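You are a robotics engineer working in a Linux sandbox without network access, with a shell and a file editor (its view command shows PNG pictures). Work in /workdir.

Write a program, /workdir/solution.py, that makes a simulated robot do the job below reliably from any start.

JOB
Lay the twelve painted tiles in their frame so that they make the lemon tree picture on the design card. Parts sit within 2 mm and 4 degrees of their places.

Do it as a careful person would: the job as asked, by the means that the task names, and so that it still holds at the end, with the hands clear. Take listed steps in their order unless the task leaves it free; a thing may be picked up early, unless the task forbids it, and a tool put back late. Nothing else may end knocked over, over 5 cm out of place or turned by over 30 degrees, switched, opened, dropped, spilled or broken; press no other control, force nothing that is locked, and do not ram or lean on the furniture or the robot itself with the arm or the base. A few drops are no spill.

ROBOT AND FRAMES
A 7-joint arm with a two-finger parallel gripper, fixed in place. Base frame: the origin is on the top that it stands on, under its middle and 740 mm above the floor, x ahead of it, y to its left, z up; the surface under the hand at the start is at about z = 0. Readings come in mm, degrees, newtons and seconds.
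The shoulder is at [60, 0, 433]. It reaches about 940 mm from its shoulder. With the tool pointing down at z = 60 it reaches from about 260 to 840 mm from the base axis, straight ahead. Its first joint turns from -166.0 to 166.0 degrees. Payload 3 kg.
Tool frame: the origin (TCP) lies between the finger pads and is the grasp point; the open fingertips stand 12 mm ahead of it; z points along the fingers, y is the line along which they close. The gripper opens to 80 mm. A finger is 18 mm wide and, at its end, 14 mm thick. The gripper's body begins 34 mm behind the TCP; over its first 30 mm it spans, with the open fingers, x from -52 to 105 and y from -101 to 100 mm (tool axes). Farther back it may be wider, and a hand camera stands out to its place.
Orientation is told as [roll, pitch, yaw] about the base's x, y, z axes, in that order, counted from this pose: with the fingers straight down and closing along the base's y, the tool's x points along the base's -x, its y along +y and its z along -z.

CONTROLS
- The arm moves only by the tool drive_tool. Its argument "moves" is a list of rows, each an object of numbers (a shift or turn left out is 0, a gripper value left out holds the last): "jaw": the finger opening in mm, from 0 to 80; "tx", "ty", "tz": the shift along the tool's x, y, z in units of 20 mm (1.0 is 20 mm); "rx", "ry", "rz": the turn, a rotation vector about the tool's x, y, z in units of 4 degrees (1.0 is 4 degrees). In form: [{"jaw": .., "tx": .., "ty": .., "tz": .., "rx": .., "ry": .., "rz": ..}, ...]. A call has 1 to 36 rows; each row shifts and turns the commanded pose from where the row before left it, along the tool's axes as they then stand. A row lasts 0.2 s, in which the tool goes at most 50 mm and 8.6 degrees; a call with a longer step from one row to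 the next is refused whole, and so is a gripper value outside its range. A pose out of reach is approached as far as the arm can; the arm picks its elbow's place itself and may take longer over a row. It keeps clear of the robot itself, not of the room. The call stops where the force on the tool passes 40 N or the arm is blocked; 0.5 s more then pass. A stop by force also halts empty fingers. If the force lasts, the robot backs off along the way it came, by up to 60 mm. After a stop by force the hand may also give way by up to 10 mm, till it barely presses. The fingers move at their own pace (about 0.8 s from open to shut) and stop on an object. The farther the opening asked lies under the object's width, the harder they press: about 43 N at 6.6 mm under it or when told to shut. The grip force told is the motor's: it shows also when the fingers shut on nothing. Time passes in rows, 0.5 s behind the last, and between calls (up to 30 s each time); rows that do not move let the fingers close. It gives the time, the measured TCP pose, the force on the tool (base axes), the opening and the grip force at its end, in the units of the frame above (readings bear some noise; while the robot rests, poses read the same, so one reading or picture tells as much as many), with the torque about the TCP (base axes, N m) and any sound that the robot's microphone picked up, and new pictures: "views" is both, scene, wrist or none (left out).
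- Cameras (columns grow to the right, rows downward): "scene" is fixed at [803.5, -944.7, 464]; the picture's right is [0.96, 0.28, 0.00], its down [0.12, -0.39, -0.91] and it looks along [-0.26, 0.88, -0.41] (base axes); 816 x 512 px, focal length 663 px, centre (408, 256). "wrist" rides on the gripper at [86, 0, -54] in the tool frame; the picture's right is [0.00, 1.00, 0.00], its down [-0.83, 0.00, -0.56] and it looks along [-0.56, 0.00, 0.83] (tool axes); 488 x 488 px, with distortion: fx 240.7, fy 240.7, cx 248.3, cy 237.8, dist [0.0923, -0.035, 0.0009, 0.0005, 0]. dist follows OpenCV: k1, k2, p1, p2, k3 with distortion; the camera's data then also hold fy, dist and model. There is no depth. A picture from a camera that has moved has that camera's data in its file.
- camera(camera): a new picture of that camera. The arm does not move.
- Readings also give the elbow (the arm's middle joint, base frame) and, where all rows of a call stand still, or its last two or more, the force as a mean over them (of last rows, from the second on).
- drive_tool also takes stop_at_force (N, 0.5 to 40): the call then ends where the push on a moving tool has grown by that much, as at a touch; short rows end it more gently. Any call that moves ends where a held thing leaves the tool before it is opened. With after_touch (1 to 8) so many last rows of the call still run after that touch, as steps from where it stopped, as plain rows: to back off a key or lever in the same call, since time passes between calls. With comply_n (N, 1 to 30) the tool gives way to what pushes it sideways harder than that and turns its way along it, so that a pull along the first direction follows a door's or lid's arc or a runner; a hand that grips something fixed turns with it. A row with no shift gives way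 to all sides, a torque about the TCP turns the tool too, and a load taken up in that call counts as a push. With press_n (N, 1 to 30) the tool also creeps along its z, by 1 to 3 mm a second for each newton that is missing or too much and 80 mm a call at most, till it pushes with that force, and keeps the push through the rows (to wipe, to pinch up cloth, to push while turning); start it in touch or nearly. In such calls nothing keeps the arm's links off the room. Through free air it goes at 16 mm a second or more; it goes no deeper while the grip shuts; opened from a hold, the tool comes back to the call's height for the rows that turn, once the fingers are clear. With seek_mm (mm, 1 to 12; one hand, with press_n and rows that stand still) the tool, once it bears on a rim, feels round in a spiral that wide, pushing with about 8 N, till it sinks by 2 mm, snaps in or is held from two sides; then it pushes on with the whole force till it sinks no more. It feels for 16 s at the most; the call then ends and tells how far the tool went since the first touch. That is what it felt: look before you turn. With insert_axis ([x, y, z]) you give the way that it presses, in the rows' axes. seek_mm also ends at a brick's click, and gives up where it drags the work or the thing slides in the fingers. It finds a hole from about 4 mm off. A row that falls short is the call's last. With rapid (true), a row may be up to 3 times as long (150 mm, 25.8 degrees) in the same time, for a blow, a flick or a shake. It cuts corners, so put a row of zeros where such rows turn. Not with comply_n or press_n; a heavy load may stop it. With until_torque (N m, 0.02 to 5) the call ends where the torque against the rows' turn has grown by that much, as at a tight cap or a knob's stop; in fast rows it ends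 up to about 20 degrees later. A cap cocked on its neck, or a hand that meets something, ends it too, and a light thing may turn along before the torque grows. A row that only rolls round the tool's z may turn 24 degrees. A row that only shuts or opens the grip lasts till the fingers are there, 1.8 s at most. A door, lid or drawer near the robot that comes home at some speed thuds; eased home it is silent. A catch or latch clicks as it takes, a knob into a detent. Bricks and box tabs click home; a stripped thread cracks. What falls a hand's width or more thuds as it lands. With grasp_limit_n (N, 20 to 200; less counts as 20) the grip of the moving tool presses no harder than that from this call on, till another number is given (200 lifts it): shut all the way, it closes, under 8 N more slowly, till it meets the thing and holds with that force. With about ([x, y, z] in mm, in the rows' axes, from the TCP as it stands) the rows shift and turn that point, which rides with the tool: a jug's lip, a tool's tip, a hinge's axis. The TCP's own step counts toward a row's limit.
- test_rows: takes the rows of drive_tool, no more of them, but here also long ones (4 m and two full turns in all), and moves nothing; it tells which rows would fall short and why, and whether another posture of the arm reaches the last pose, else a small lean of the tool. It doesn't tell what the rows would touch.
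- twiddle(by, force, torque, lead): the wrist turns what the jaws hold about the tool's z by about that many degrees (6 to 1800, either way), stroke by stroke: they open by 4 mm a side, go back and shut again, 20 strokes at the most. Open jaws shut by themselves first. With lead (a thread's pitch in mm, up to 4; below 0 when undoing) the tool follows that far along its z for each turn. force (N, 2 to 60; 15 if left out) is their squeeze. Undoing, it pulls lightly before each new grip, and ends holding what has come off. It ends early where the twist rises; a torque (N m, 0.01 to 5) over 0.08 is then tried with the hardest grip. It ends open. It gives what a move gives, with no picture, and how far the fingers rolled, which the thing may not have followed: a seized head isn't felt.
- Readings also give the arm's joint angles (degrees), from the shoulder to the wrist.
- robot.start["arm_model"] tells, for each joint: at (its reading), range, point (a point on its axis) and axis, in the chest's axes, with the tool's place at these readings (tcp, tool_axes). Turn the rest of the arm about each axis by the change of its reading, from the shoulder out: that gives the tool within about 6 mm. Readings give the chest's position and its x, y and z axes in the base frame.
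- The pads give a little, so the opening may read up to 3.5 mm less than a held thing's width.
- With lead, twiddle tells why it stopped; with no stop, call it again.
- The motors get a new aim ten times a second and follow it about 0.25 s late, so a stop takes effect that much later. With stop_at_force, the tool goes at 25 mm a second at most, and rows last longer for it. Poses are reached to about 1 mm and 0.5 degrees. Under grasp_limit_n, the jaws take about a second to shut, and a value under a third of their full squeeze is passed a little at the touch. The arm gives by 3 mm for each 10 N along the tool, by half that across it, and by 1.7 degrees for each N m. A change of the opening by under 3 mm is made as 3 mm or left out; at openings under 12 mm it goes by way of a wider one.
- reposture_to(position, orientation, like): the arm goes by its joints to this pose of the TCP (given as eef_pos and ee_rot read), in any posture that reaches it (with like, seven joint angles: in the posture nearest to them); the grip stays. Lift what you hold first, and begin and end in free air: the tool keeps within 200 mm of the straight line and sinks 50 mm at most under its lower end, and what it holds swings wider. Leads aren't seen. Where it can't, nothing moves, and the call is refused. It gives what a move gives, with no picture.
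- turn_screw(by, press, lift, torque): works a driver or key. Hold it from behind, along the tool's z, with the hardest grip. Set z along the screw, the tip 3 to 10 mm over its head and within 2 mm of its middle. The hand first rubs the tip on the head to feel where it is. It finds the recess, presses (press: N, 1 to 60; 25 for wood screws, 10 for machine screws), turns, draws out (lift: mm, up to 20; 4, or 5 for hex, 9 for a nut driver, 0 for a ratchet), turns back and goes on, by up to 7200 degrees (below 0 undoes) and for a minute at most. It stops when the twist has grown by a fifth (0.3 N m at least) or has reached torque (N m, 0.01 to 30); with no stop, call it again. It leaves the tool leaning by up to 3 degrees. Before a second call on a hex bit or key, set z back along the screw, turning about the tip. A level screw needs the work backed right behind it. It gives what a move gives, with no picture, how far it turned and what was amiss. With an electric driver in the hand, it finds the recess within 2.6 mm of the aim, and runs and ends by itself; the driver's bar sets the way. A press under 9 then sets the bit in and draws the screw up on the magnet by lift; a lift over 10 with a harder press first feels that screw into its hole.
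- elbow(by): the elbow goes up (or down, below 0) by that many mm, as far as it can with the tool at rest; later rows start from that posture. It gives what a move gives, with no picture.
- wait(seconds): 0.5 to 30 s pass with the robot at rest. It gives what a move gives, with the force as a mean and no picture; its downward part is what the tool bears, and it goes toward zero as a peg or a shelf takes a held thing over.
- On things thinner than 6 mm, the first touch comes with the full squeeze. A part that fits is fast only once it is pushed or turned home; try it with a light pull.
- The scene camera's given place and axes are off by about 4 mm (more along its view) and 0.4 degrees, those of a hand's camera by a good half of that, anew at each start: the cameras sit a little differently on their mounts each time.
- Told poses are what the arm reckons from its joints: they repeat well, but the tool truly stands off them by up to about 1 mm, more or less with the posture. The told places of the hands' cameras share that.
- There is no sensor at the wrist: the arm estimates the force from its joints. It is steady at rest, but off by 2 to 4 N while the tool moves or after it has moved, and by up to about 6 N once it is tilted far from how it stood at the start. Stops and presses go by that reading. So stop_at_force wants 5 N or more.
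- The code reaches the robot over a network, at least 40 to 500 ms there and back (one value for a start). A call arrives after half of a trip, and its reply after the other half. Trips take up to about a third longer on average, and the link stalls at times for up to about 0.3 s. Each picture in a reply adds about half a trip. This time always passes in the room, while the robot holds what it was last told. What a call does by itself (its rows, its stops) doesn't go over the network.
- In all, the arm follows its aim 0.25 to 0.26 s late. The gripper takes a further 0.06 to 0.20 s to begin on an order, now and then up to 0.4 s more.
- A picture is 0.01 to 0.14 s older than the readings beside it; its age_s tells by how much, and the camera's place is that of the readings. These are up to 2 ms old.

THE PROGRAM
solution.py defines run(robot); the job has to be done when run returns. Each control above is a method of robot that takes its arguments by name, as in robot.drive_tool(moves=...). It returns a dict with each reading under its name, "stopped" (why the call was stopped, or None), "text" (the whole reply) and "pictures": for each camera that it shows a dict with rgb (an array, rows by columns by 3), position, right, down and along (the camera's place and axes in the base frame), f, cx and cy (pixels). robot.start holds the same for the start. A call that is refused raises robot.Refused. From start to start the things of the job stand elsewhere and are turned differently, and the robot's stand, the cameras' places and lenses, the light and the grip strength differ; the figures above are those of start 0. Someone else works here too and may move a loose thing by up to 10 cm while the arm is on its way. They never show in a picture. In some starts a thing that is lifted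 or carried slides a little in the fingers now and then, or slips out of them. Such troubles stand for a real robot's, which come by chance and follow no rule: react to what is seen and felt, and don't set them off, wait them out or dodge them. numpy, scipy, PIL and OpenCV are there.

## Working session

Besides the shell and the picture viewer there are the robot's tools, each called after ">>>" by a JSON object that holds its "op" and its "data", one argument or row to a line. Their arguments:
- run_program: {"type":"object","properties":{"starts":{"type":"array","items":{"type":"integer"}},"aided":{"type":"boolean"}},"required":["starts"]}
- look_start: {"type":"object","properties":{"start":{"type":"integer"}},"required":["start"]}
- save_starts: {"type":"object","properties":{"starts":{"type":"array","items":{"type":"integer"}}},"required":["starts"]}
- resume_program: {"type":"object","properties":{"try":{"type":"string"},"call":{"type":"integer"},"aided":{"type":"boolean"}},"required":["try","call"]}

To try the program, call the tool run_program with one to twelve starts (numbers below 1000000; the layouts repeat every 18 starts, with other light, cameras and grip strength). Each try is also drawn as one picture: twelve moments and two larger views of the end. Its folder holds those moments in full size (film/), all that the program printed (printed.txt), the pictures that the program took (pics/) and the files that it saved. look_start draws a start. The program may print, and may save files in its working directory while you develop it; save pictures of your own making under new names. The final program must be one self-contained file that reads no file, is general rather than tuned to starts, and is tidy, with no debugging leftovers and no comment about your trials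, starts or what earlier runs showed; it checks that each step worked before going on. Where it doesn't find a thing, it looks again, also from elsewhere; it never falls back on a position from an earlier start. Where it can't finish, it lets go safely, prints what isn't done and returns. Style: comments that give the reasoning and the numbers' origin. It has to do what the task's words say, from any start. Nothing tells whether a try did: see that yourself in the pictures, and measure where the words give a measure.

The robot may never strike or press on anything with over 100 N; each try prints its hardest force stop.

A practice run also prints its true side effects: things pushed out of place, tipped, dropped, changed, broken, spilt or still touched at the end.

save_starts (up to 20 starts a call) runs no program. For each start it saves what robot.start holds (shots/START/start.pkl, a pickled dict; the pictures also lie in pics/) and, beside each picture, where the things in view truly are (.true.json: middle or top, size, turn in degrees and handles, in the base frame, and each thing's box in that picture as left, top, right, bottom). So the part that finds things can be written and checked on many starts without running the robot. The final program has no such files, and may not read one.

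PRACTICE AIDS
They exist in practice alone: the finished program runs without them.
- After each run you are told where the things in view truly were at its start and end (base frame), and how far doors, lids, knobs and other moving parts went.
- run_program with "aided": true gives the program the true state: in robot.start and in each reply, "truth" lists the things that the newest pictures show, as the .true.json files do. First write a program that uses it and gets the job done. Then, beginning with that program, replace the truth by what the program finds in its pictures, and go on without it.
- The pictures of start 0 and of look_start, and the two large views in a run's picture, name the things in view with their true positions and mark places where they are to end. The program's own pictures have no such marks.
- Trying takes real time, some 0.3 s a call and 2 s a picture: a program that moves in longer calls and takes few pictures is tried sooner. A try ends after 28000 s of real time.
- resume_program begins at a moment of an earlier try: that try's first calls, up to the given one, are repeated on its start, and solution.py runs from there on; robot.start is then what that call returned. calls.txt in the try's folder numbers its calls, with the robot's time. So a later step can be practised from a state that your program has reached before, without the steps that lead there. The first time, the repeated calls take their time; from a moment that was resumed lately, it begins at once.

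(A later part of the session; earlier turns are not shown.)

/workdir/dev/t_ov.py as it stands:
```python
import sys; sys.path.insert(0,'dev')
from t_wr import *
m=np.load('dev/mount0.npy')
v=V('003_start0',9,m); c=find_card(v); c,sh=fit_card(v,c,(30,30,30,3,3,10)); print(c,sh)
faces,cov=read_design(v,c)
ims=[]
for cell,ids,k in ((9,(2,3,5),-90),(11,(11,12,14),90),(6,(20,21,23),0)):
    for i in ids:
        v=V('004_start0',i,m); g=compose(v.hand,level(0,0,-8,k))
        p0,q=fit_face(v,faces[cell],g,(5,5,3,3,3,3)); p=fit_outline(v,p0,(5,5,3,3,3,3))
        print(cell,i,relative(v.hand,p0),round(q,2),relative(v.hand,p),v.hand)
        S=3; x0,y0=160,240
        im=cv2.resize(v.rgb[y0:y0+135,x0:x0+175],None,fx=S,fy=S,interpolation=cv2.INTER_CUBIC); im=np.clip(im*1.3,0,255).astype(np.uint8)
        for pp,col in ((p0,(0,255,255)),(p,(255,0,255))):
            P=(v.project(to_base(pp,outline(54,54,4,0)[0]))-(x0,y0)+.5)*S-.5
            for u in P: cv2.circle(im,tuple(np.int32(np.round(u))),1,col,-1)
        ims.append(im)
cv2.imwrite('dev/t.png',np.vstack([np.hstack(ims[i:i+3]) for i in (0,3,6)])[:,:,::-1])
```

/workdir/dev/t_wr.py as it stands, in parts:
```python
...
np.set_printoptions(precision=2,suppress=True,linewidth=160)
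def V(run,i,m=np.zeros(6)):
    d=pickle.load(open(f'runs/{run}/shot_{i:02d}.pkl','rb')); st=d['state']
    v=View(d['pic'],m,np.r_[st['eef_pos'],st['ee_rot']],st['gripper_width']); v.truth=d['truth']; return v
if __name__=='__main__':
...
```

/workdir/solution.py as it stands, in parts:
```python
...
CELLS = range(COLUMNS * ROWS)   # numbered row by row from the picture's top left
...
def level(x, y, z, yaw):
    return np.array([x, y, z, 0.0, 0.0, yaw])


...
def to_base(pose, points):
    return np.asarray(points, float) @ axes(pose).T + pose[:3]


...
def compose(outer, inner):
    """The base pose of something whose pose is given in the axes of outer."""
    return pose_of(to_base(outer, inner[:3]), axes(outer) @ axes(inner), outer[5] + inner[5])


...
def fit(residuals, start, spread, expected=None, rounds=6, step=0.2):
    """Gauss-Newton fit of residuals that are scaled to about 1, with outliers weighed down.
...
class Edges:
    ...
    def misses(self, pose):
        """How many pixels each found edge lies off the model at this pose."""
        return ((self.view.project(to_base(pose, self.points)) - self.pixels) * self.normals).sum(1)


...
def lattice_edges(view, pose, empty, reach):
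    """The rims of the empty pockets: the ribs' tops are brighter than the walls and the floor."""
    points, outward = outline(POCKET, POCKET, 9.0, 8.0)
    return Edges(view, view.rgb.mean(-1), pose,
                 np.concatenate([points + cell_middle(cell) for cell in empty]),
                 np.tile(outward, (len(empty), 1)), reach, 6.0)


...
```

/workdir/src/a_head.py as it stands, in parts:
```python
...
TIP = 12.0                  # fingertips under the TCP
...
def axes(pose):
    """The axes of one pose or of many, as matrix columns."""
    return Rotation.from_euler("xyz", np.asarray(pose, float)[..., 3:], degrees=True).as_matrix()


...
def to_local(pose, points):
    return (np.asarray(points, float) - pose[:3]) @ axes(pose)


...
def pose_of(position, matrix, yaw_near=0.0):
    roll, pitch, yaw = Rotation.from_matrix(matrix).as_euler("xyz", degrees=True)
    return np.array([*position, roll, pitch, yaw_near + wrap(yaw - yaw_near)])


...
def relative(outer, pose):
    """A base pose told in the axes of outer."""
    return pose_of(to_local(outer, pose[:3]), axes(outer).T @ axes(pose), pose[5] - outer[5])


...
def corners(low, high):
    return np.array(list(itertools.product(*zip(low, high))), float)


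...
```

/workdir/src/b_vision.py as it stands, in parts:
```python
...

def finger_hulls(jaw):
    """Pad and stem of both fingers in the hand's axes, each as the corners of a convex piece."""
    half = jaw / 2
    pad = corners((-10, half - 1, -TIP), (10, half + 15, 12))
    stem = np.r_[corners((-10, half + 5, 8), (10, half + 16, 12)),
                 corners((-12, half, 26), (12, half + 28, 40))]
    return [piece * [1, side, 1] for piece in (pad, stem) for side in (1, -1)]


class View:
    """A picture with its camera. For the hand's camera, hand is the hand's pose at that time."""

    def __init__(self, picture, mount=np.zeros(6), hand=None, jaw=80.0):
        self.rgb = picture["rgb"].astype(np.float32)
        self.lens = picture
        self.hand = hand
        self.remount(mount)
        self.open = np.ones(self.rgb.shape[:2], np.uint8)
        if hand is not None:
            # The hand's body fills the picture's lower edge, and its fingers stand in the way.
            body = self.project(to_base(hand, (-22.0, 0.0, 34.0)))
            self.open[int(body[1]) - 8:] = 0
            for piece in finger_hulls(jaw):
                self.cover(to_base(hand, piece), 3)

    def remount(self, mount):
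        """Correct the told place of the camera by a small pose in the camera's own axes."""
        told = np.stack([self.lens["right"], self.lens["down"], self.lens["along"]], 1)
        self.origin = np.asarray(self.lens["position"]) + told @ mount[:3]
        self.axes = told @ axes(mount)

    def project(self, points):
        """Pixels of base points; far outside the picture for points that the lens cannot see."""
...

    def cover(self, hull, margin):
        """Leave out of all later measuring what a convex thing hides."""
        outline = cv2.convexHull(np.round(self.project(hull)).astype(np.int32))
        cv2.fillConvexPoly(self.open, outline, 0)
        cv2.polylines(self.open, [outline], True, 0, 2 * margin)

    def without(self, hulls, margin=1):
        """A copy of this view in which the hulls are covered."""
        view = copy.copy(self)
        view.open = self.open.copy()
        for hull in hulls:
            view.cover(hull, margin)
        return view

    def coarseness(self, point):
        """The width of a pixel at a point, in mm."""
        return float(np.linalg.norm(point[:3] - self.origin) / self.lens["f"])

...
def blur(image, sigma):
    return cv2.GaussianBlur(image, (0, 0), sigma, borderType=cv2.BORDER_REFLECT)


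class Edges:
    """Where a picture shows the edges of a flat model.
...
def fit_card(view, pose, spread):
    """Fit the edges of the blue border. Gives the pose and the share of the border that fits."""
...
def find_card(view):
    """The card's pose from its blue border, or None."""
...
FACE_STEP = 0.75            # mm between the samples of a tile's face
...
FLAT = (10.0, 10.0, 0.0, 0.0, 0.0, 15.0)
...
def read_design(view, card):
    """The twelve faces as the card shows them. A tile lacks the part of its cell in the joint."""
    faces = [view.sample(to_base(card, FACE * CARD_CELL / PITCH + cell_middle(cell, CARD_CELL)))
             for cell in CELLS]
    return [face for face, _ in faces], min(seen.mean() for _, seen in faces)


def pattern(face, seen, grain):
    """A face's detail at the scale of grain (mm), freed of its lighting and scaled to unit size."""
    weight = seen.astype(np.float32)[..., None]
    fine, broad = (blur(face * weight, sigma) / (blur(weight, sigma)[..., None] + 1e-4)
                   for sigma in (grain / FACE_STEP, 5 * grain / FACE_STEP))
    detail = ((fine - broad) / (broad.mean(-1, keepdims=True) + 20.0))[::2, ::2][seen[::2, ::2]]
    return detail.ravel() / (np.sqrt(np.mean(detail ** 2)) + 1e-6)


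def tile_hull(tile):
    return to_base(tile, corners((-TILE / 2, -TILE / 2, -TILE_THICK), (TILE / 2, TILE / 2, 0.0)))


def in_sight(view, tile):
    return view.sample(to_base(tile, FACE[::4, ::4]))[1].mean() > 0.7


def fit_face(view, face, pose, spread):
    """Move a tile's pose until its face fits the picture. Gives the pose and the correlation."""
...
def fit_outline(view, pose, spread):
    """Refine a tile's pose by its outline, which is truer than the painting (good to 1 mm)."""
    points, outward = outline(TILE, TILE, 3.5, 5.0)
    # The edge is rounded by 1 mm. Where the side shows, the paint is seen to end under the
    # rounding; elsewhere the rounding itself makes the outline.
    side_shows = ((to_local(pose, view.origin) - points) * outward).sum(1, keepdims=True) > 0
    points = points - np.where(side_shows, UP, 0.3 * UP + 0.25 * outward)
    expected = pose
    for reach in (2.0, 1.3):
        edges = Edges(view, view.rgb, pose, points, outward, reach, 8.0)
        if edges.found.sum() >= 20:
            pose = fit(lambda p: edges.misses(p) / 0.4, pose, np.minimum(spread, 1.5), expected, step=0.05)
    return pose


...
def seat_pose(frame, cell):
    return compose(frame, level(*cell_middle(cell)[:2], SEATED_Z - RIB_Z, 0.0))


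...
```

View /workdir/dev/t.png

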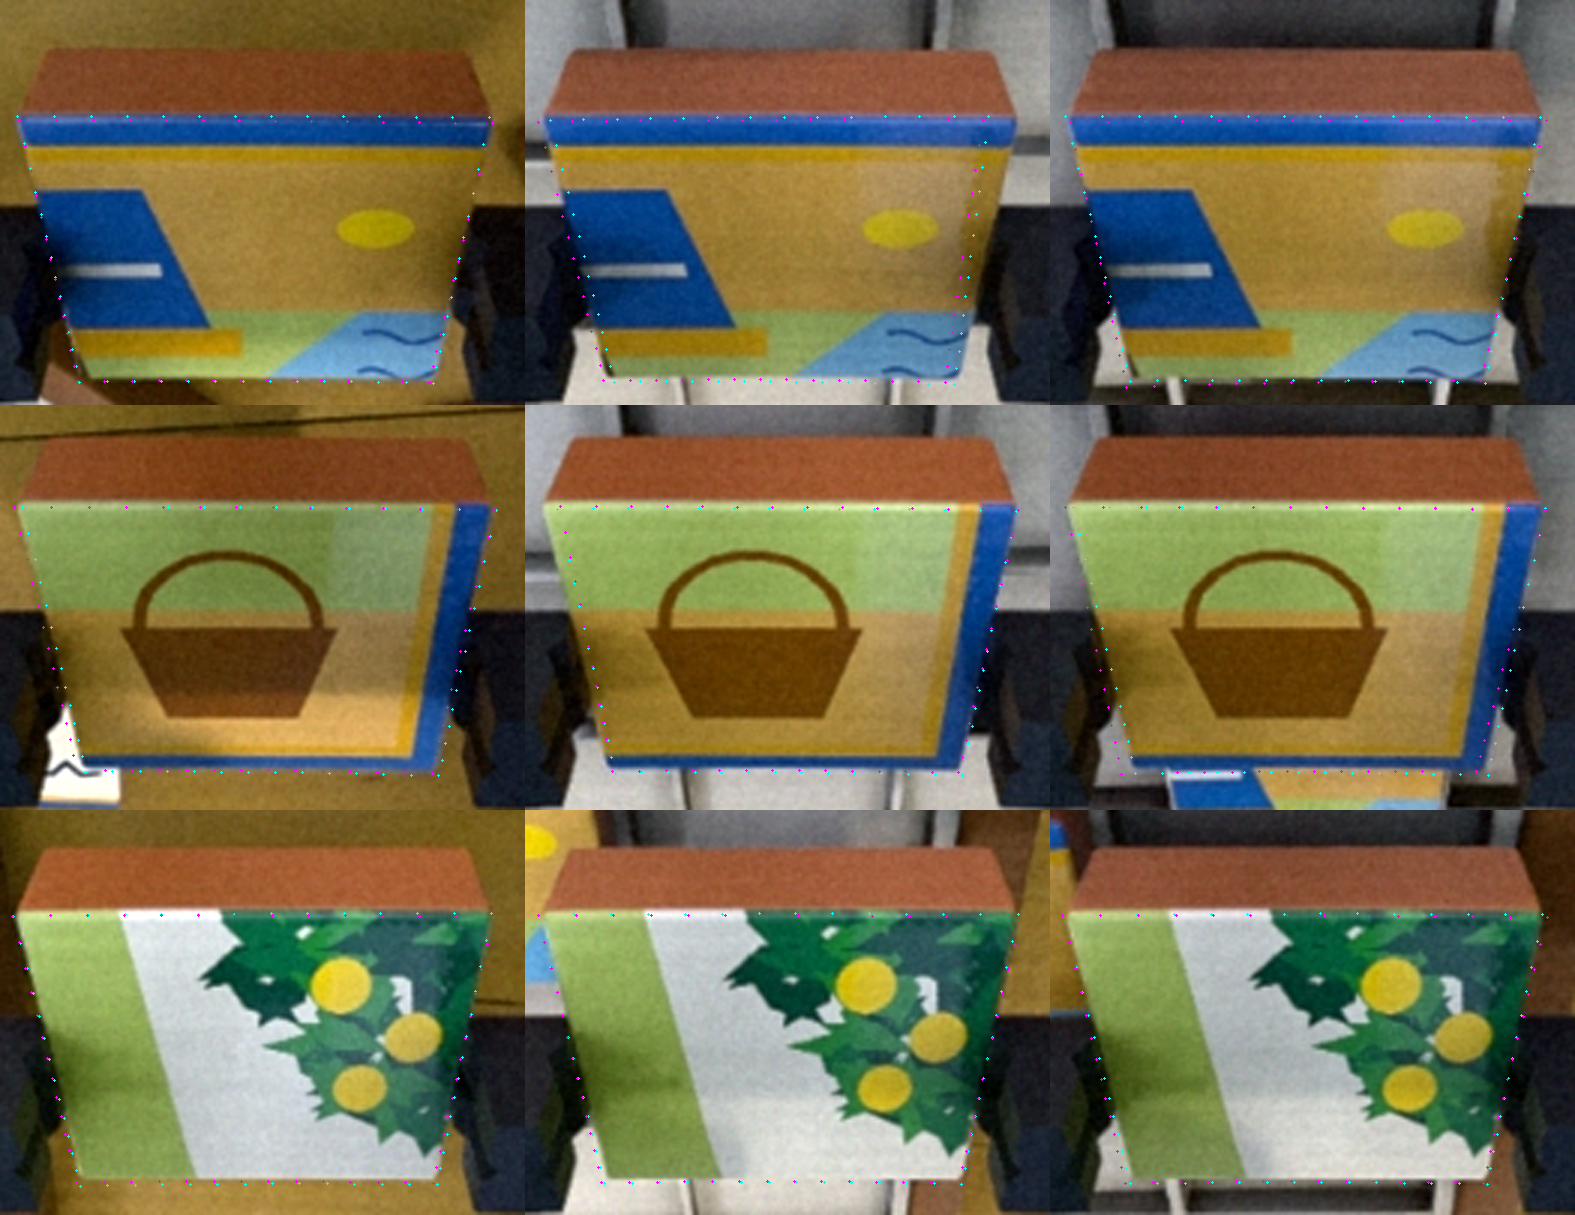

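```bash
cd /workdir && cat runs/004_start0/pics/038_wrist.json; echo; sed -n 30,45p runs/004_start0/calls.txt | cut -c1-200; cat > /tmp/a.py <<'EOF'
import sys; sys.path.insert(0,'dev')
from t_wr import *
np.set_printoptions(precision=3)
d=pickle.load(open('shots/0/start.pkl','rb')); print(d.keys()); print({k:v for k,v in d['pictures']['wrist'].items() if k!='rgb'})
for i in (1,2,3,5,6,11,12,14):
    v=V('004_start0',i); print(i,to_local(v.hand,v.origin), Rotation.from_matrix(axes(v.hand).T@v.axes).as_euler('zyx',degrees=True), v.lens['position'],v.lens['along'],v.lens.get('age_s'))
for s in range(6):
    d=pickle.load(open(f'shots/{s}/start.pkl','rb')); v=View(d['pictures']['wrist'],np.zeros(6),np.r_[d['eef_pos'],d['ee_rot']])
    print(s,to_local(v.hand,v.origin), Rotation.from_matrix(axes(v.hand).T@v.axes).as_euler('zyx',degrees=True),v.lens['f'],v.lens['cx'],v.lens['cy'],v.lens['dist'])
EOF
python3 /tmp/a.py
```

```text
{"position": [301.4, 10.2, 74.9], "right": [-0.2074, 0.9782, -0.0022], "down": [0.8075, 0.1725, 0.564], "along": [0.5521, 0.1152, -0.8258], "f": 240.7, "cx": 248.3, "cy": 237.8, "fy": 240.7, "dist": [0.0923, -0.035, 0.0009, 0.0005, 0], "model": "radial", "age_s": 0.076}
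30 33.1 s drive_tool
31 34.9 s drive_tool
32 35.2 s camera
33 36.7 s drive_tool
34 36.9 s camera
35 39.1 s drive_tool
36 39.4 s camera
37 39.8 s camera
38 40.9 s drive_tool
39 41.8 s drive_tool
40 42.9 s drive_tool
41 43.1 s camera
42 45.8 s drive_tool
43 46.1 s camera
44 47.6 s drive_tool
45 47.8 s camera
dict_keys(['stopped', 'text', 'time', 'eef_pos', 'ee_rot', 'ft_force', 'moment', 'gripper_width', 'grip_force', 'joint angles', 'elbow', 'chest position', 'chest axes', 'pictures', 'arm_model'])
{'position': array([456.6, 101.5, 376.3]), 'right': array([0.002, 1.   , 0.001]), 'down': array([ 0.827, -0.002,  0.562]), 'along': array([ 0.562, -0.   , -0.827]), 'f': 240.7, 'cx': 248.3, 'cy': 237.8, 'fy': 240.7, 'dist': array([ 0.092, -0.035,  0.001,  0.001,  0.   ]), 'model': 'radial', 'age_s': 0.07}
1 [-85.729  -1.353  54.695] [ -89.966   34.133 -179.946] [301.4  10.2  74.9] [ 0.552  0.115 -0.826] 0.076
2 [-85.545  -1.003  54.646] [ -89.966   34.163 -179.94 ] [301.9   9.9 124.7] [ 0.551  0.115 -0.827] 0.081
3 [-86.154  -0.517  54.905] [ -89.918   34.096 -179.952] [ 455.4 -195.6  123.4] [ 0.385  0.408 -0.828] 0.082
5 [-86.305  -0.533  54.455] [ -89.922   34.045 -179.87 ] [ 454.8 -196.5  104.2] [ 0.386  0.411 -0.826] 0.082
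6 [-86.22   -0.743  54.501] [ -89.954   34.193 -179.976] [ 454.2 -195.8   91.1] [ 0.39   0.405 -0.827] 0.092
11 [-86.082  -0.76   54.249] [ -90.045   34.177 -179.893] [347.7  75.4 124.9] [ 0.427  0.367 -0.826] 0.085
12 [-87.019  -0.55   54.852] [-89.929  34.167 179.981] [ 413.8 -238.   123.5] [ 0.388  0.404 -0.828] 0.09
14 [-86.504  -0.587  54.801] [ -89.978   34.149 -179.949] [ 414.7 -237.3  105.2] [ 0.388  0.405 -0.828] 0.067
0 [-85.799  -0.85   54.8  ] [ -89.971   34.172 -179.96 ] 240.7 248.3 237.8 [ 0.092 -0.035  0.001  0.001  0.   ]
1 [-86.1  -0.1  54.6] [-89.926  34.213 179.88 ] 240.7 248.3 237.8 [ 0.092 -0.035  0.001  0.001  0.   ]
2 [-84.999  -0.448  54.7  ] [-89.91   34.125 179.921] 240.7 248.3 237.8 [ 0.092 -0.035  0.001  0.001  0.   ]
3 [-84.9  -0.1  54.9] [-89.909  34.2   179.938] 240.7 248.3 237.8 [ 0.092 -0.035  0.001  0.001  0.   ]
4 [-86.196  -1.     54.65 ] [-89.977  34.334 179.946] 240.7 248.3 237.8 [ 0.092 -0.035  0.001  0.001  0.   ]
5 [-86.202  -0.95   54.7  ] [-89.924  34.262 179.928] 240.7 248.3 237.8 [ 0.092 -0.035  0.001  0.001  0.   ]
```

```bash
cd /workdir && cat > /tmp/a.py <<'EOF'
import sys; sys.path.insert(0,'dev')
from t_wr import *
np.set_printoptions(precision=2)
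m=np.load('dev/mount0.npy'); f0=level(534.2,-113.6,18,46.4)
for i in (3,4,5,6,7,8,12,13,14,15,16,17,21,22,23,24,25,26):
    d=pickle.load(open(f'runs/004_start0/shot_{i:02d}.pkl','rb'))
    v=V('004_start0',i,m)
    occ=[5] if i<9 else [5,4] if i<18 else [5,4,1]
    v=v.without([tile_hull(seat_pose(f0,c)) for c in occ]+[tile_hull(compose(v.hand,level(0,0,-8,0)))],3)
    f=f0
    for r in (2,1.2,1.2):
        e=lattice_edges(v,f,[c for c in CELLS if c not in occ],r); f=fit(lambda p:e.misses(p)/.3,f,[5,5,2,.0,.0,2],step=.05)
    v0=V('004_start0',i)
    print(i,'frame by told camera',f[[0,1,2,5]]-f0[[0,1,2,5]],len(e.points),'| cam - eef-derived cam',v0.origin-to_base(v.hand,(-86.1,-.7,54.6)),v.hand,d['state']['time'])
EOF
python3 /tmp/a.py; sed -n '/^def run/,$p' runs/004_start0/solution.py; head -50 runs/004_start0/printed.txt | cut -c1-220
```

```text
3 frame by told camera [-0.08 -0.03 -0.11  0.  ] 130 | cam - eef-derived cam [-0.17  0.09  0.31] [ 514.6 -133.    68.5    0.4    0.    46. ] 39.1
4 frame by told camera [0. 0. 0. 0.] 0 | cam - eef-derived cam [ 347.93 -749.01  340.91] [ 514.6 -133.    68.5    0.4    0.    46. ] 39.1
5 frame by told camera [-0.01  0.2   0.09  0.03] 132 | cam - eef-derived cam [-0.26 -0.03 -0.15] [ 514.1 -133.4   50.2    0.2   -0.3   46.3] 42.9
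6 frame by told camera [ 0.08  0.04 -0.18  0.  ] 119 | cam - eef-derived cam [-0.05 -0.12 -0.1 ] [ 513.6 -133.3   36.6    0.1    0.    45.9] 45.8
7 frame by told camera [ 0.02  0.1  -0.14  0.02] 114 | cam - eef-derived cam [-0.15 -0.02  0.  ] [ 513.7 -133.4   36.6    0.1    0.    45.9] 47.6
8 frame by told camera [ 0.13 -0.23 -0.12  0.02] 116 | cam - eef-derived cam [-0.12 -0.31 -0.25] [ 514.1 -133.1   80.8    0.    -0.1   45.9] 49.1
12 frame by told camera [-0.    0.18 -0.08 -0.03] 101 | cam - eef-derived cam [-0.75 -0.56  0.25] [ 473.8 -175.1   68.5    0.3    0.1   45.8] 63.8
13 frame by told camera [0. 0. 0. 0.] 0 | cam - eef-derived cam [ 388.95 -707.26  340.75] [ 473.8 -175.1   68.5    0.3    0.1   45.8] 63.8
14 frame by told camera [ 0.02 -0.1  -0.06 -0.06] 76 | cam - eef-derived cam [-0.36 -0.21  0.2 ] [ 474.3 -174.6   50.4    0.1    0.    46. ] 67.4
15 frame by told camera [ 0.3   0.11  0.05 -0.05] 38 | cam - eef-derived cam [-0.   -0.18  0.3 ] [ 474.8 -174.8   33.8    0.     0.    46.1] 70.9
16 frame by told camera [ 0.29  0.13 -0.12  0.01] 36 | cam - eef-derived cam [ 0.23 -0.34  0.15] [ 474.3 -173.8   33.7    0.     0.1   46.1] 72.4
17 frame by told camera [-0.16 -0.14  0.06 -0.02] 94 | cam - eef-derived cam [-0.09 -0.18  0.2 ] [ 472.7 -175.1   79.8    0.     0.    46. ] 74.0
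21 frame by told camera [ 0.53  0.07 -0.35  0.01] 63 | cam - eef-derived cam [-0.13 -0.16  0.01] [473.  -93.   71.3   0.3  -0.2  45.6] 85.7
22 frame by told camera [0. 0. 0. 0.] 0 | cam - eef-derived cam [ 390.17 -789.36  338.41] [473.  -93.   71.3   0.3  -0.2  45.6] 85.7
23 frame by told camera [ 0.17  0.02 -0.16  0.02] 63 | cam - eef-derived cam [-0.24 -0.04  0.15] [472.2 -93.1  50.5   0.2  -0.3  46.1] 89.3
24 frame by told camera [-0.01 -0.3   0.09 -0.01] 50 | cam - eef-derived cam [-0.21 -0.17  0.25] [472.1 -93.3  37.3   0.   -0.3  46.1] 92.2
25 frame by told camera [0.21 0.03 0.   0.04] 47 | cam - eef-derived cam [ 0.03 -0.08  0.  ] [471.9 -93.1  37.5   0.2   0.2  46.1] 93.8
26 frame by told camera [ 0.08  0.04 -0.31 -0.  ] 55 | cam - eef-derived cam [ 0.25 -0.28  0.35] [471.9 -91.9  79.8  -0.1  -0.1  45.9] 95.3
def run(robot):
    a=Arm(robot); things=robot.start['truth']
    f=things[0]; c=np.array(f['centre']); y=f['yaw']
    u=np.array([np.cos(np.radians(y)),np.sin(np.radians(y)),0]); v=np.array([-u[1],u[0],0])
    def fine(p,R,n=4):
        for i in range(n): a.go(p,R)
    fine([386,29,60],ori(12),5)
    print('zero rows')
    for i in range(3):
        a.last=robot.drive_tool(moves=[{'tx':0}]); print(a.last['eef_pos'],a.last['ee_rot'])
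    print('small steps')
    for i in range(6):
        a.last=robot.drive_tool(moves=[{'ty':0.015}]); print(a.last['eef_pos'],a.last['ee_rot'])
    for i in range(6):
        a.last=robot.drive_tool(moves=[{'tx':0.015}]); print(a.last['eef_pos'],a.last['ee_rot'])
    for i in range(4):
        a.last=robot.drive_tool(moves=[{'rz':0.05}]); print(a.last['eef_pos'],a.last['ee_rot'])
    a.last=robot.wait(seconds=2); print(a.last['eef_pos'],a.last['ee_rot'])
    k=0
    for (x,yy,yaw,depth,i,j) in [(386,29,12,5,-29,0),(412,132,41,3,-87,0),(339,-91,50,4,-29,58)]:
        a.go([x,yy,80],ori(yaw),jaw=70); a.shot()
        fine([x,yy,40],ori(yaw),2)
        a.go([x,yy,13+12-depth],ori(yaw),step=5)
        a.jaw(0); a.shot()
        a.go([x,yy,70],ori(yaw),step=20); a.shot(); print(a.last['gripper_width'])
        q=c+u*i+v*j
        a.go([q[0],q[1],70],ori(46)); r=a.shot(); a.shot('scene'); print(a.last['gripper_width'],[t for t in r['truth'] if t['centre'][2]>20])
        fine([q[0],q[1],50],ori(46),3); a.shot()
        a.go([q[0],q[1],30],ori(46),step=2,stop_at_force=6); a.shot()
        a.jaw(62); r=a.shot()
        a.go([q[0],q[1],80],ori(46)); r=a.shot(); print([t for t in r['truth'] if t['centre'][2]>8])
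go [386  29  60] -> [385.7, 29.0, 59.3] [0.3, 0.1, 11.7] F [0.8, -0.7, 1.0] q [4.5, 31.5, 0.3, 160.0, -0.6, -11.5, -6.4] None t 2.3
go [386  29  60] -> [386.7, 29.7, 60.6] [-0.2, 0.0, 12.1] F [0.2, -0.6, 1.9] q [5.9, 31.3, -0.6, 160.0, -0.2, -11.3, -6.5] None t 3.3
go [386  29  60] -> [386.0, 28.4, 59.5] [-0.3, 0.0, 12.1] F [0.5, -0.1, 1.4] q [5.7, 31.5, -0.6, 160.0, -0.3, -11.6, -6.6] None t 4.2
go [386  29  60] -> [385.9, 29.1, 60.4] [0.2, 0.1, 12.1] F [-0.2, 0.3, 2.5] q [4.6, 31.2, 0.1, 160.1, -0.8, -11.3, -6.6] None t 5.2
go [386  29  60] -> [386.0, 29.0, 59.7] [0.2, 0.1, 12.1] F [-1.1, -0.3, 1.5] q [4.6, 31.4, 0.2, 160.0, -0.8, -11.4, -6.6] None t 6.1
zero rows
[386.0, 29.0, 59.8] [0.2, 0.1, 12.1]
[386.0, 29.0, 59.8] [0.2, 0.1, 12.1]
[386.0, 29.0, 59.8] [0.2, 0.1, 12.1]
small steps
[386.0, 29.0, 59.8] [0.2, 0.1, 12.1]
[386.0, 29.0, 59.8] [0.2, 0.1, 12.1]
[385.6, 30.2, 59.9] [0.2, 0.1, 12.1]
[385.6, 30.2, 59.9] [0.2, 0.1, 12.1]
[385.6, 30.2, 59.9] [0.2, 0.1, 12.1]
[385.6, 31.1, 59.9] [0.2, 0.1, 12.1]
[385.6, 31.1, 59.9] [0.2, 0.1, 12.1]
[385.6, 31.1, 59.9] [0.2, 0.1, 12.1]
[384.6, 30.8, 59.9] [0.2, 0.1, 12.1]
[384.6, 30.8, 59.9] [0.2, 0.1, 12.1]
[384.6, 30.8, 59.9] [0.2, 0.1, 12.1]
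[383.7, 30.5, 59.9] [0.2, 0.1, 12.1]
[383.6, 30.4, 60.0] [0.3, -0.5, 11.6]
[383.6, 30.4, 59.9] [0.3, -0.4, 11.6]
[383.6, 30.4, 59.9] [0.3, -0.4, 11.6]
[383.6, 30.4, 59.9] [0.3, -0.4, 11.1]
[383.6, 30.4, 59.9] [0.3, -0.4, 11.1]
go [386  29  80] -> [385.6, 28.9, 80.3] [-0.2, -0.1, 12.2] F [-0.2, -0.4, -0.2] q [5.8, 26.5, -0.6, 162.2, -0.3, -8.7, -6.6] None t 28.8
go [386  29  40] -> [386.1, 29.3, 39.2] [-0.2, 0.2, 11.7] F [-0.8, -0.7, 1.4] q [5.7, 36.3, -0.4, 157.9, -0.1, -14.0, -6.3] None t 30.4
go [386  29  40] -> [386.8, 29.0, 40.1] [0.3, 0.2, 12.2] F [-0.1, -0.3, 0.8] q [4.6, 36.0, 0.1, 157.8, -0.9, -13.7, -6.7] None t 31.3
go [386  29  20] -> [385.5, 29.0, 20.6] [-0.2, -0.2, 11.8] F [-0.3, 0.8, 0.6] q [5.4, 40.7, -0.3, 155.9, -0.2, -16.9, -6.4] None t 33.1
jaw 0 52.8 42.9 [385.2, 29.2, 20.5] [0.8, 1.2, 1.0]
go [386  29  70] -> [385.5, 28.5, 70.2] [-0.2, -0.1, 12.0] F [0.0, -0.1, -1.3] q [5.5, 29.0, -0.4, 161.2, -0.4, -10.4, -6.5] None t 36.7
52.8
go [ 513.9 -132.9   70. ] -> [514.6, -133.0, 68.5] [0.4, 0.0, 46.0] F [0.0, 0.9, -1.1] q [-27.0, 35.7, 6.6, 135.6, -22.1, 10.0, -45.8] None t 39.1
52.8 [{'name': 'painted tile', 'centre': [515.0, -132.0, 55.0], 'size': [54.0, 54.0, 13.0], 'yaw': -44.0, 'tilt': 1, 'foot_top_z': [48.0, 62.0]}, {'name': 'design card', 'centre': [763.0, 46.0, 133.0], 'size': [360.0, 19
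go [ 513.9 -132.9   50. ] -> [513.9, -132.6, 50.4] [-0.3, -0.1, 45.9] F [0.1, -0.4, 0.7] q [-24.8, 38.7, 4.3, 134.7, -23.0, 6.9, -44.5] None t 40.9
go [ 513.9 -132.9   50. ] -> [513.8, -132.6, 49.7] [0.0, 0.3, 45.9] F [0.0, -0.4, 0.2] q [-24.6, 38.8, 4.3, 134.4, -22.9, 7.7, -44.4] None t 41.8
go [ 513.9 -132.9   50. ] -> [514.1, -133.4, 50.2] [0.2, -0.3, 46.3] F [0.6, -0.3, -1.1] q [-25.9, 38.8, 5.2, 134.4, -22.9, 7.6, -45.5] None t 42.9
go [ 513.9 -132.9   30. ] -> [513.6, -133.3, 36.6] [0.1, 0.0, 45.9] F [-0.2, 0.1, -0.7] q [-24.4, 41.1, 3.8, 133.2, -23.1, 6.3, -44.5] stopped in row 9: the force on the tool changed by as much as was asked; the commande
jaw 62 61.9 0.1 [513.7, -133.4, 36.6] [0.0, 0.1, -0.1]
go [ 513.9 -132.9   80. ] -> [514.1, -133.1, 80.8] [0.0, -0.1, 45.9] F [-0.3, -0.4, -0.7] q [-27.5, 33.6, 7.2, 136.8, -21.9, 10.5, -45.8] None t 49.1
[{'name': 'tile frame', 'centre': [534.0, -112.0, 10.0], 'size': [266.0, 208.0, 20.0], 'yaw': 46.0, 'tilt': 0, 'foot_top_z': [0.0, 20.0]}, {'name': 'painted tile', 'centre': [514.0, -133.0, 19.0], 'size': [54.0, 54.0, 13
go [412 132  80] -> [412.4, 131.5, 79.0] [-0.3, 0.0, 41.1] F [-0.5, -0.7, 1.3] q [19.2, 28.1, -1.7, 154.0, -13.8, -2.3, -9.6] None t 52.6
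go [412 132  40] -> [410.9, 132.9, 40.2] [0.3, 0.1, 41.1] F [-1.8, 0.1, 0.9] q [20.1, 36.4, -2.3, 150.4, -13.5, -6.8, -9.5] None t 54.7
go [412 132  40] -> [411.7, 131.9, 40.1] [0.3, 0.2, 41.1] F [-0.2, -0.6, 1.0] q [19.8, 36.4, -2.3, 150.3, -13.6, -6.7, -9.6] None t 55.6
go [412 132  22] -> [412.0, 132.1, 21.6] [-0.4, -0.1, 41.1] F [-0.3, -0.7, 0.6] q [22.0, 40.4, -3.7, 148.6, -12.9, -9.5, -9.3] None t 57.4
jaw 0 52.8 43.0 [411.9, 132.1, 21.7] [-0.4, -0.7, 0.7]
go [412 132  70] -> [412.6, 132.1, 70.8] [-0.1, -0.1, 40.7] F [0.8, -0.4, -1.3] q [19.2, 30.0, -1.7, 153.2, -13.6, -3.5, -9.4] None t 61.0
52.8
```

```bash
cd /workdir && python3 - <<'EOF'
s=open('src/b_vision.py').read()
old=s[s.index('class View:'):s.index('    def remount(self')]
new='''class View:
    """A picture with its camera. For the hand's camera, hand is the hand's pose at that time."""

    def __init__(self, picture, mount=np.zeros(6), hand=None):
        self.rgb = picture["rgb"].astype(np.float32)
        self.lens = picture
        self.hand = hand
        self.remount(mount)
        self.open = np.ones(self.rgb.shape[:2], np.uint8)
        if hand is not None:    # the hand's body fills the picture's lower edge
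            body = self.project(to_base(hand, (-22.0, 0.0, 34.0)))
            self.open[int(body[1]) - 8:] = 0

'''
s=s.replace(old,new)
old=s[s.index('def finger_hulls'):s.index('class View:')]
new='''def finger_hulls(hand, jaw):
    """Pad and stem of both fingers, each as the corners of a convex piece."""
    half = jaw / 2
    pad = corners((-10, half - 1, -TIP), (10, half + 15, 12))
    stem = np.r_[corners((-10, half + 5, 8), (10, half + 16, 12)),
                 corners((-12, half, 26), (12, half + 28, 40))]
    return [to_base(hand, piece * [1, side, 1]) for piece in (pad, stem) for side in (1, -1)]


'''
s=s.replace(old,new)
old=s[s.index('    def cover(self'):s.index('    def coarseness')]
new='''    def without(self, hulls, margin=2):
        """A copy of this view that leaves out what convex things hide, and some pixels round them."""
        view = copy.copy(self)
        view.open = self.open.copy()
        for hull in hulls:
            border = cv2.convexHull(np.round(self.project(hull)).astype(np.int32))
            cv2.fillConvexPoly(view.open, border, 0)
            cv2.polylines(view.open, [border], True, 0, max(1, 2 * margin))
        return view

'''
s=s.replace(old,new)
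s=s.replace('''    for reach in (2.0, 1.3):
        edges = Edges(view, view.rgb''','''    for reach in (3.0, 1.5, 1.2):
        edges = Edges(view, view.rgb''')
s=s.replace("pose = fit(lambda p: edges.misses(p) / 0.4, pose, np.minimum(spread, 1.5), expected, step=0.05)","pose = fit(lambda p: edges.misses(p) / (0.25 * reach), pose, spread, expected, step=0.05)")
open('src/b_vision.py','w').write(s)
t=open('dev/t_wr.py').read()
t=t.replace("v=View(d['pic'],m,np.r_[st['eef_pos'],st['ee_rot']],st['gripper_width']); v.truth=d['truth']; return v","v=View(d['pic'],m,np.r_[st['eef_pos'],st['ee_rot']]); v.truth=d['truth']; return v.without(finger_hulls(v.hand,st['gripper_width'])) if fingers else v").replace("def V(run,i,m=np.zeros(6)):","def V(run,i,m=np.zeros(6),fingers=True):")
open('dev/t_wr.py','w').write(t)
t=open('dev/t_ov.py').read()
t=t.replace("v=V('004_start0',i,m); g=","v=V('004_start0',i,m,False); v.hand=compose(pose_of(v.origin,v.axes),CM); g=").replace("ims=[]","ims=[]; v=V('004_start0',5,m); CM=relative(pose_of(v.origin,v.axes),v.hand)")
open('dev/t_ov.py','w').write(t)
EOF
cat src/a_head.py src/b_vision.py src/c_arm.py > dev/lib.py; python3 dev/t_ov.py
```

```text
[744.82  22.48 126.12  59.93  -0.01 -40.96] 0.875
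9 2 [  2.58  -0.71  -8.92   1.28   0.47 -89.78] 0.96 [  0.63  -0.39  -7.04  -0.77   0.15 -90.15] [386.46  28.19  70.57  -0.29  -0.22  12.04]
9 3 [ 10.96  -2.05 -15.29   5.92   1.87 -87.32] 0.96 [  5.51  -2.31 -11.08   1.98   0.99 -88.84] [ 514.79 -132.91   69.02    0.32   -0.05   46.  ]
9 5 [  5.14  -1.2  -10.84   2.8    1.42 -88.58] 0.97 [  1.04  -0.15  -7.36  -0.22  -0.79 -90.44] [ 514.1 -133.4   50.2    0.2   -0.3   46.3]
11 11 [ 0.29  0.16 -9.26 -0.13 -0.74 90.05] 0.96 [-0.89 -0.43 -8.4   0.71 -0.8  90.16] [412.97 132.2   70.79  -0.19  -0.23  40.8 ]
11 12 [  3.18   0.61 -11.43  -1.49  -0.48  89.98] 0.94 [-0.83 -0.44 -8.47  0.74 -0.66 90.1 ] [ 473.49 -175.64   69.08    0.15   -0.02   45.81]
11 14 [  2.36   0.45 -10.85  -1.24  -0.47  90.08] 0.95 [-0.8  -0.43 -8.51  0.72 -0.57 90.09] [ 474.29 -174.74   50.9    -0.01   -0.1    46.05]
6 20 [ 0.32 -0.39 -8.7   0.29 -0.91  0.36] 0.95 [-0.81 -0.46 -7.84  0.38  0.23  0.21] [338.62 -91.24  70.33  -0.15   0.08  50.27]
6 21 [ 0.23 -0.4  -8.67  0.39 -0.69  0.38] 0.96 [-0.88 -0.33 -7.79  0.41  0.3   0.21] [473.33 -93.06  71.75   0.09  -0.4   45.67]
6 23 [-0.15 -0.44 -8.4   0.41 -0.45  0.29] 0.96 [-0.76 -0.43 -7.89  0.5   0.17  0.4 ] [472.24 -93.01  50.93   0.11  -0.38  46.19]
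```

View /workdir/dev/t.png

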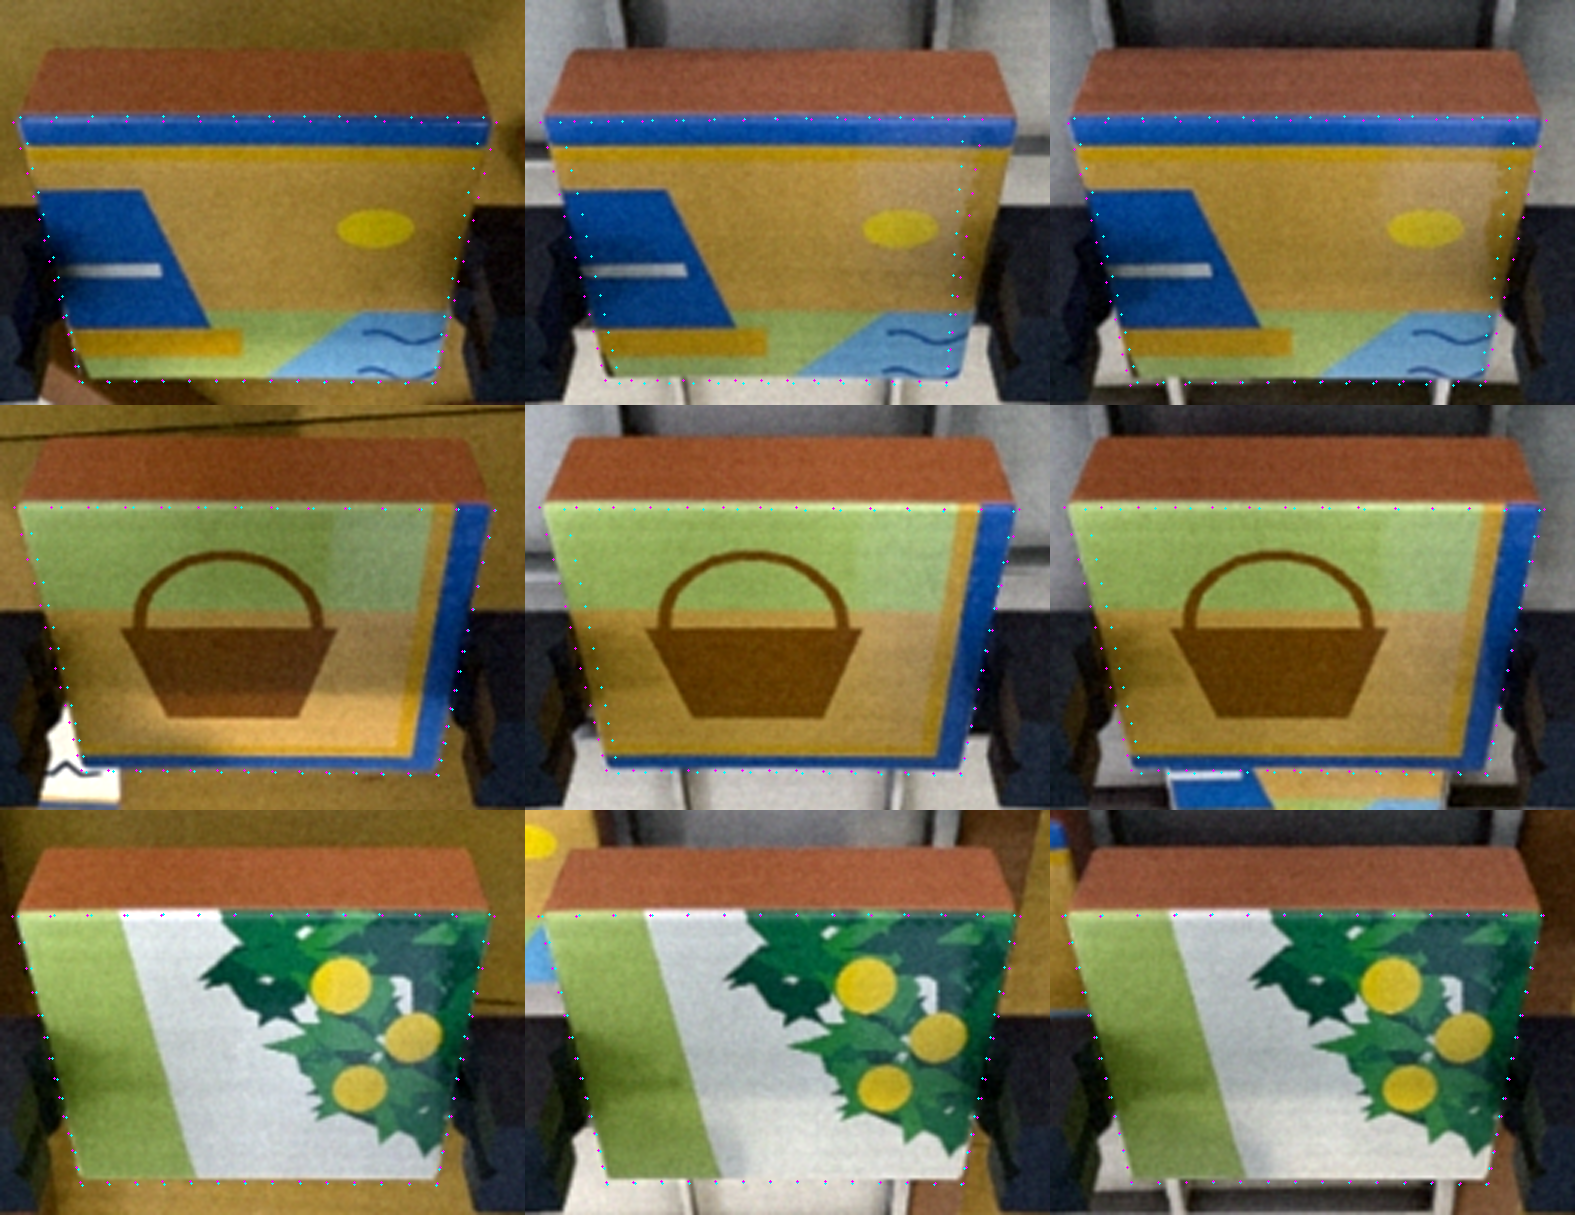

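```bash
cd /workdir && python3 - <<'EOF'
s=open('src/b_vision.py').read()
old=s[s.index('def pattern('):s.index('def tile_hull(')]
new='''def pattern(face, seen, grain):
    """A face's detail at the scale of grain (mm), freed of its lighting and scaled to unit size."""
    colour = np.log(face + 25.0)
    colour -= 0.6 * colour.mean(-1, keepdims=True)      # shadows change brightness, but not hue
    weight = seen.astype(np.float32)[..., None]
    fine, broad = (blur(colour * weight, sigma) / (blur(weight, sigma)[..., None] + 1e-4)
                   for sigma in (grain / FACE_STEP, 4 * grain / FACE_STEP))
    detail = (fine - broad)[::2, ::2][seen[::2, ::2]]
    return detail.ravel() / (np.sqrt(np.mean(detail ** 2)) + 1e-6)


'''
s=s.replace(old,new)
open('src/b_vision.py','w').write(s)
EOF
cat src/a_head.py src/b_vision.py src/c_arm.py > dev/lib.py; python3 dev/t_ov.py | cut -c1-110
cat > dev/t_conf.py <<'EOF'
import sys; sys.path.insert(0,'dev')
from t_wr import *
m=np.load('dev/mount0.npy')
v=V('003_start0',9,m); c=find_card(v); c,sh=fit_card(v,c,(30,30,30,3,3,10))
faces,cov=read_design(v,c)
T=json.load(open('shots/0/pics/000_scene.true.json'))['things'][1:13]
v=V('003_start0',0,m); print(v.origin)
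for cell in CELLS:
    p=level(*T[cell]['centre'][:2],12.7,T[cell]['yaw'])
    if not in_sight(v,p): continue
    w=max((fit_face(v,faces[o],p+level(0,0,0,90*k),FLAT)[1],o,k) for o in CELLS for k in range(4) if (o,k)!=(cell,0))
    print(cell,round(v.coarseness(p),1),round(fit_face(v,faces[cell],p+level(3,-2,0,5),FLAT)[1],2),'worst wrong',np.round(w,2))
EOF
python3 dev/t_conf.py
```

```text
[744.82  22.48 126.12  59.93  -0.01 -40.96] 0.875
9 2 [  2.4   -0.65  -8.78   1.09   0.49 -89.83] 0.99 [  0.61  -0.4   -7.02  -0.78   0.23 -90.2 ] [386.46  28.1
9 3 [  4.37  -1.01 -10.29   2.16   1.02 -89.1 ] 0.97 [  0.77  -0.33  -7.23  -0.66  -0.11 -90.09] [ 514.79 -132
9 5 [  3.75  -0.94  -9.83   1.78   0.83 -89.42] 0.96 [  1.06  -0.14  -7.36  -0.22  -0.85 -90.45] [ 514.1 -133.
11 11 [  4.61   1.39 -12.53  -2.13  -0.23  89.49] 0.94 [  1.95   0.66 -10.8   -0.92  -0.48  89.77] [412.97 132
11 12 [ 1.06  0.46 -9.82 -0.43 -0.4  89.9 ] 0.97 [-0.83 -0.45 -8.47  0.74 -0.7  90.11] [ 473.49 -175.64   69.0
11 14 [ 1.15  0.5  -9.96 -0.66 -0.34 89.91] 0.96 [-0.77 -0.42 -8.5   0.66 -0.51 90.08] [ 474.29 -174.74   50.9
6 20 [ 1.41 -0.36 -9.45  0.47 -1.52  0.83] 0.9 [-0.81 -0.46 -7.84  0.38  0.23  0.21] [338.62 -91.24  70.33  -0
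6 21 [ 0.92 -0.45 -9.1   0.49 -1.15  0.71] 0.94 [-0.88 -0.33 -7.8   0.42  0.31  0.21] [473.33 -93.06  71.75   
6 23 [ 0.56 -0.46 -8.8   0.4  -0.96  0.68] 0.94 [-0.77 -0.44 -7.9   0.6   0.22  0.42] [472.24 -93.01  50.93   
[ 534.6  -110.82  327.87]
1 1.8 0.97 worst wrong [0.42 5.   2.  ]
4 1.6 0.96 worst wrong [0.46 0.   0.  ]
5 1.8 0.97 worst wrong [0.32 1.   2.  ]
6 1.5 0.97 worst wrong [0.48 1.   2.  ]
8 1.6 0.97 worst wrong [ 0.71 11.    3.  ]
9 1.6 0.98 worst wrong [ 0.45 10.    2.  ]
10 1.9 0.98 worst wrong [0.5 9.  2. ]
11 1.7 0.96 worst wrong [0.77 8.   1.  ]
```

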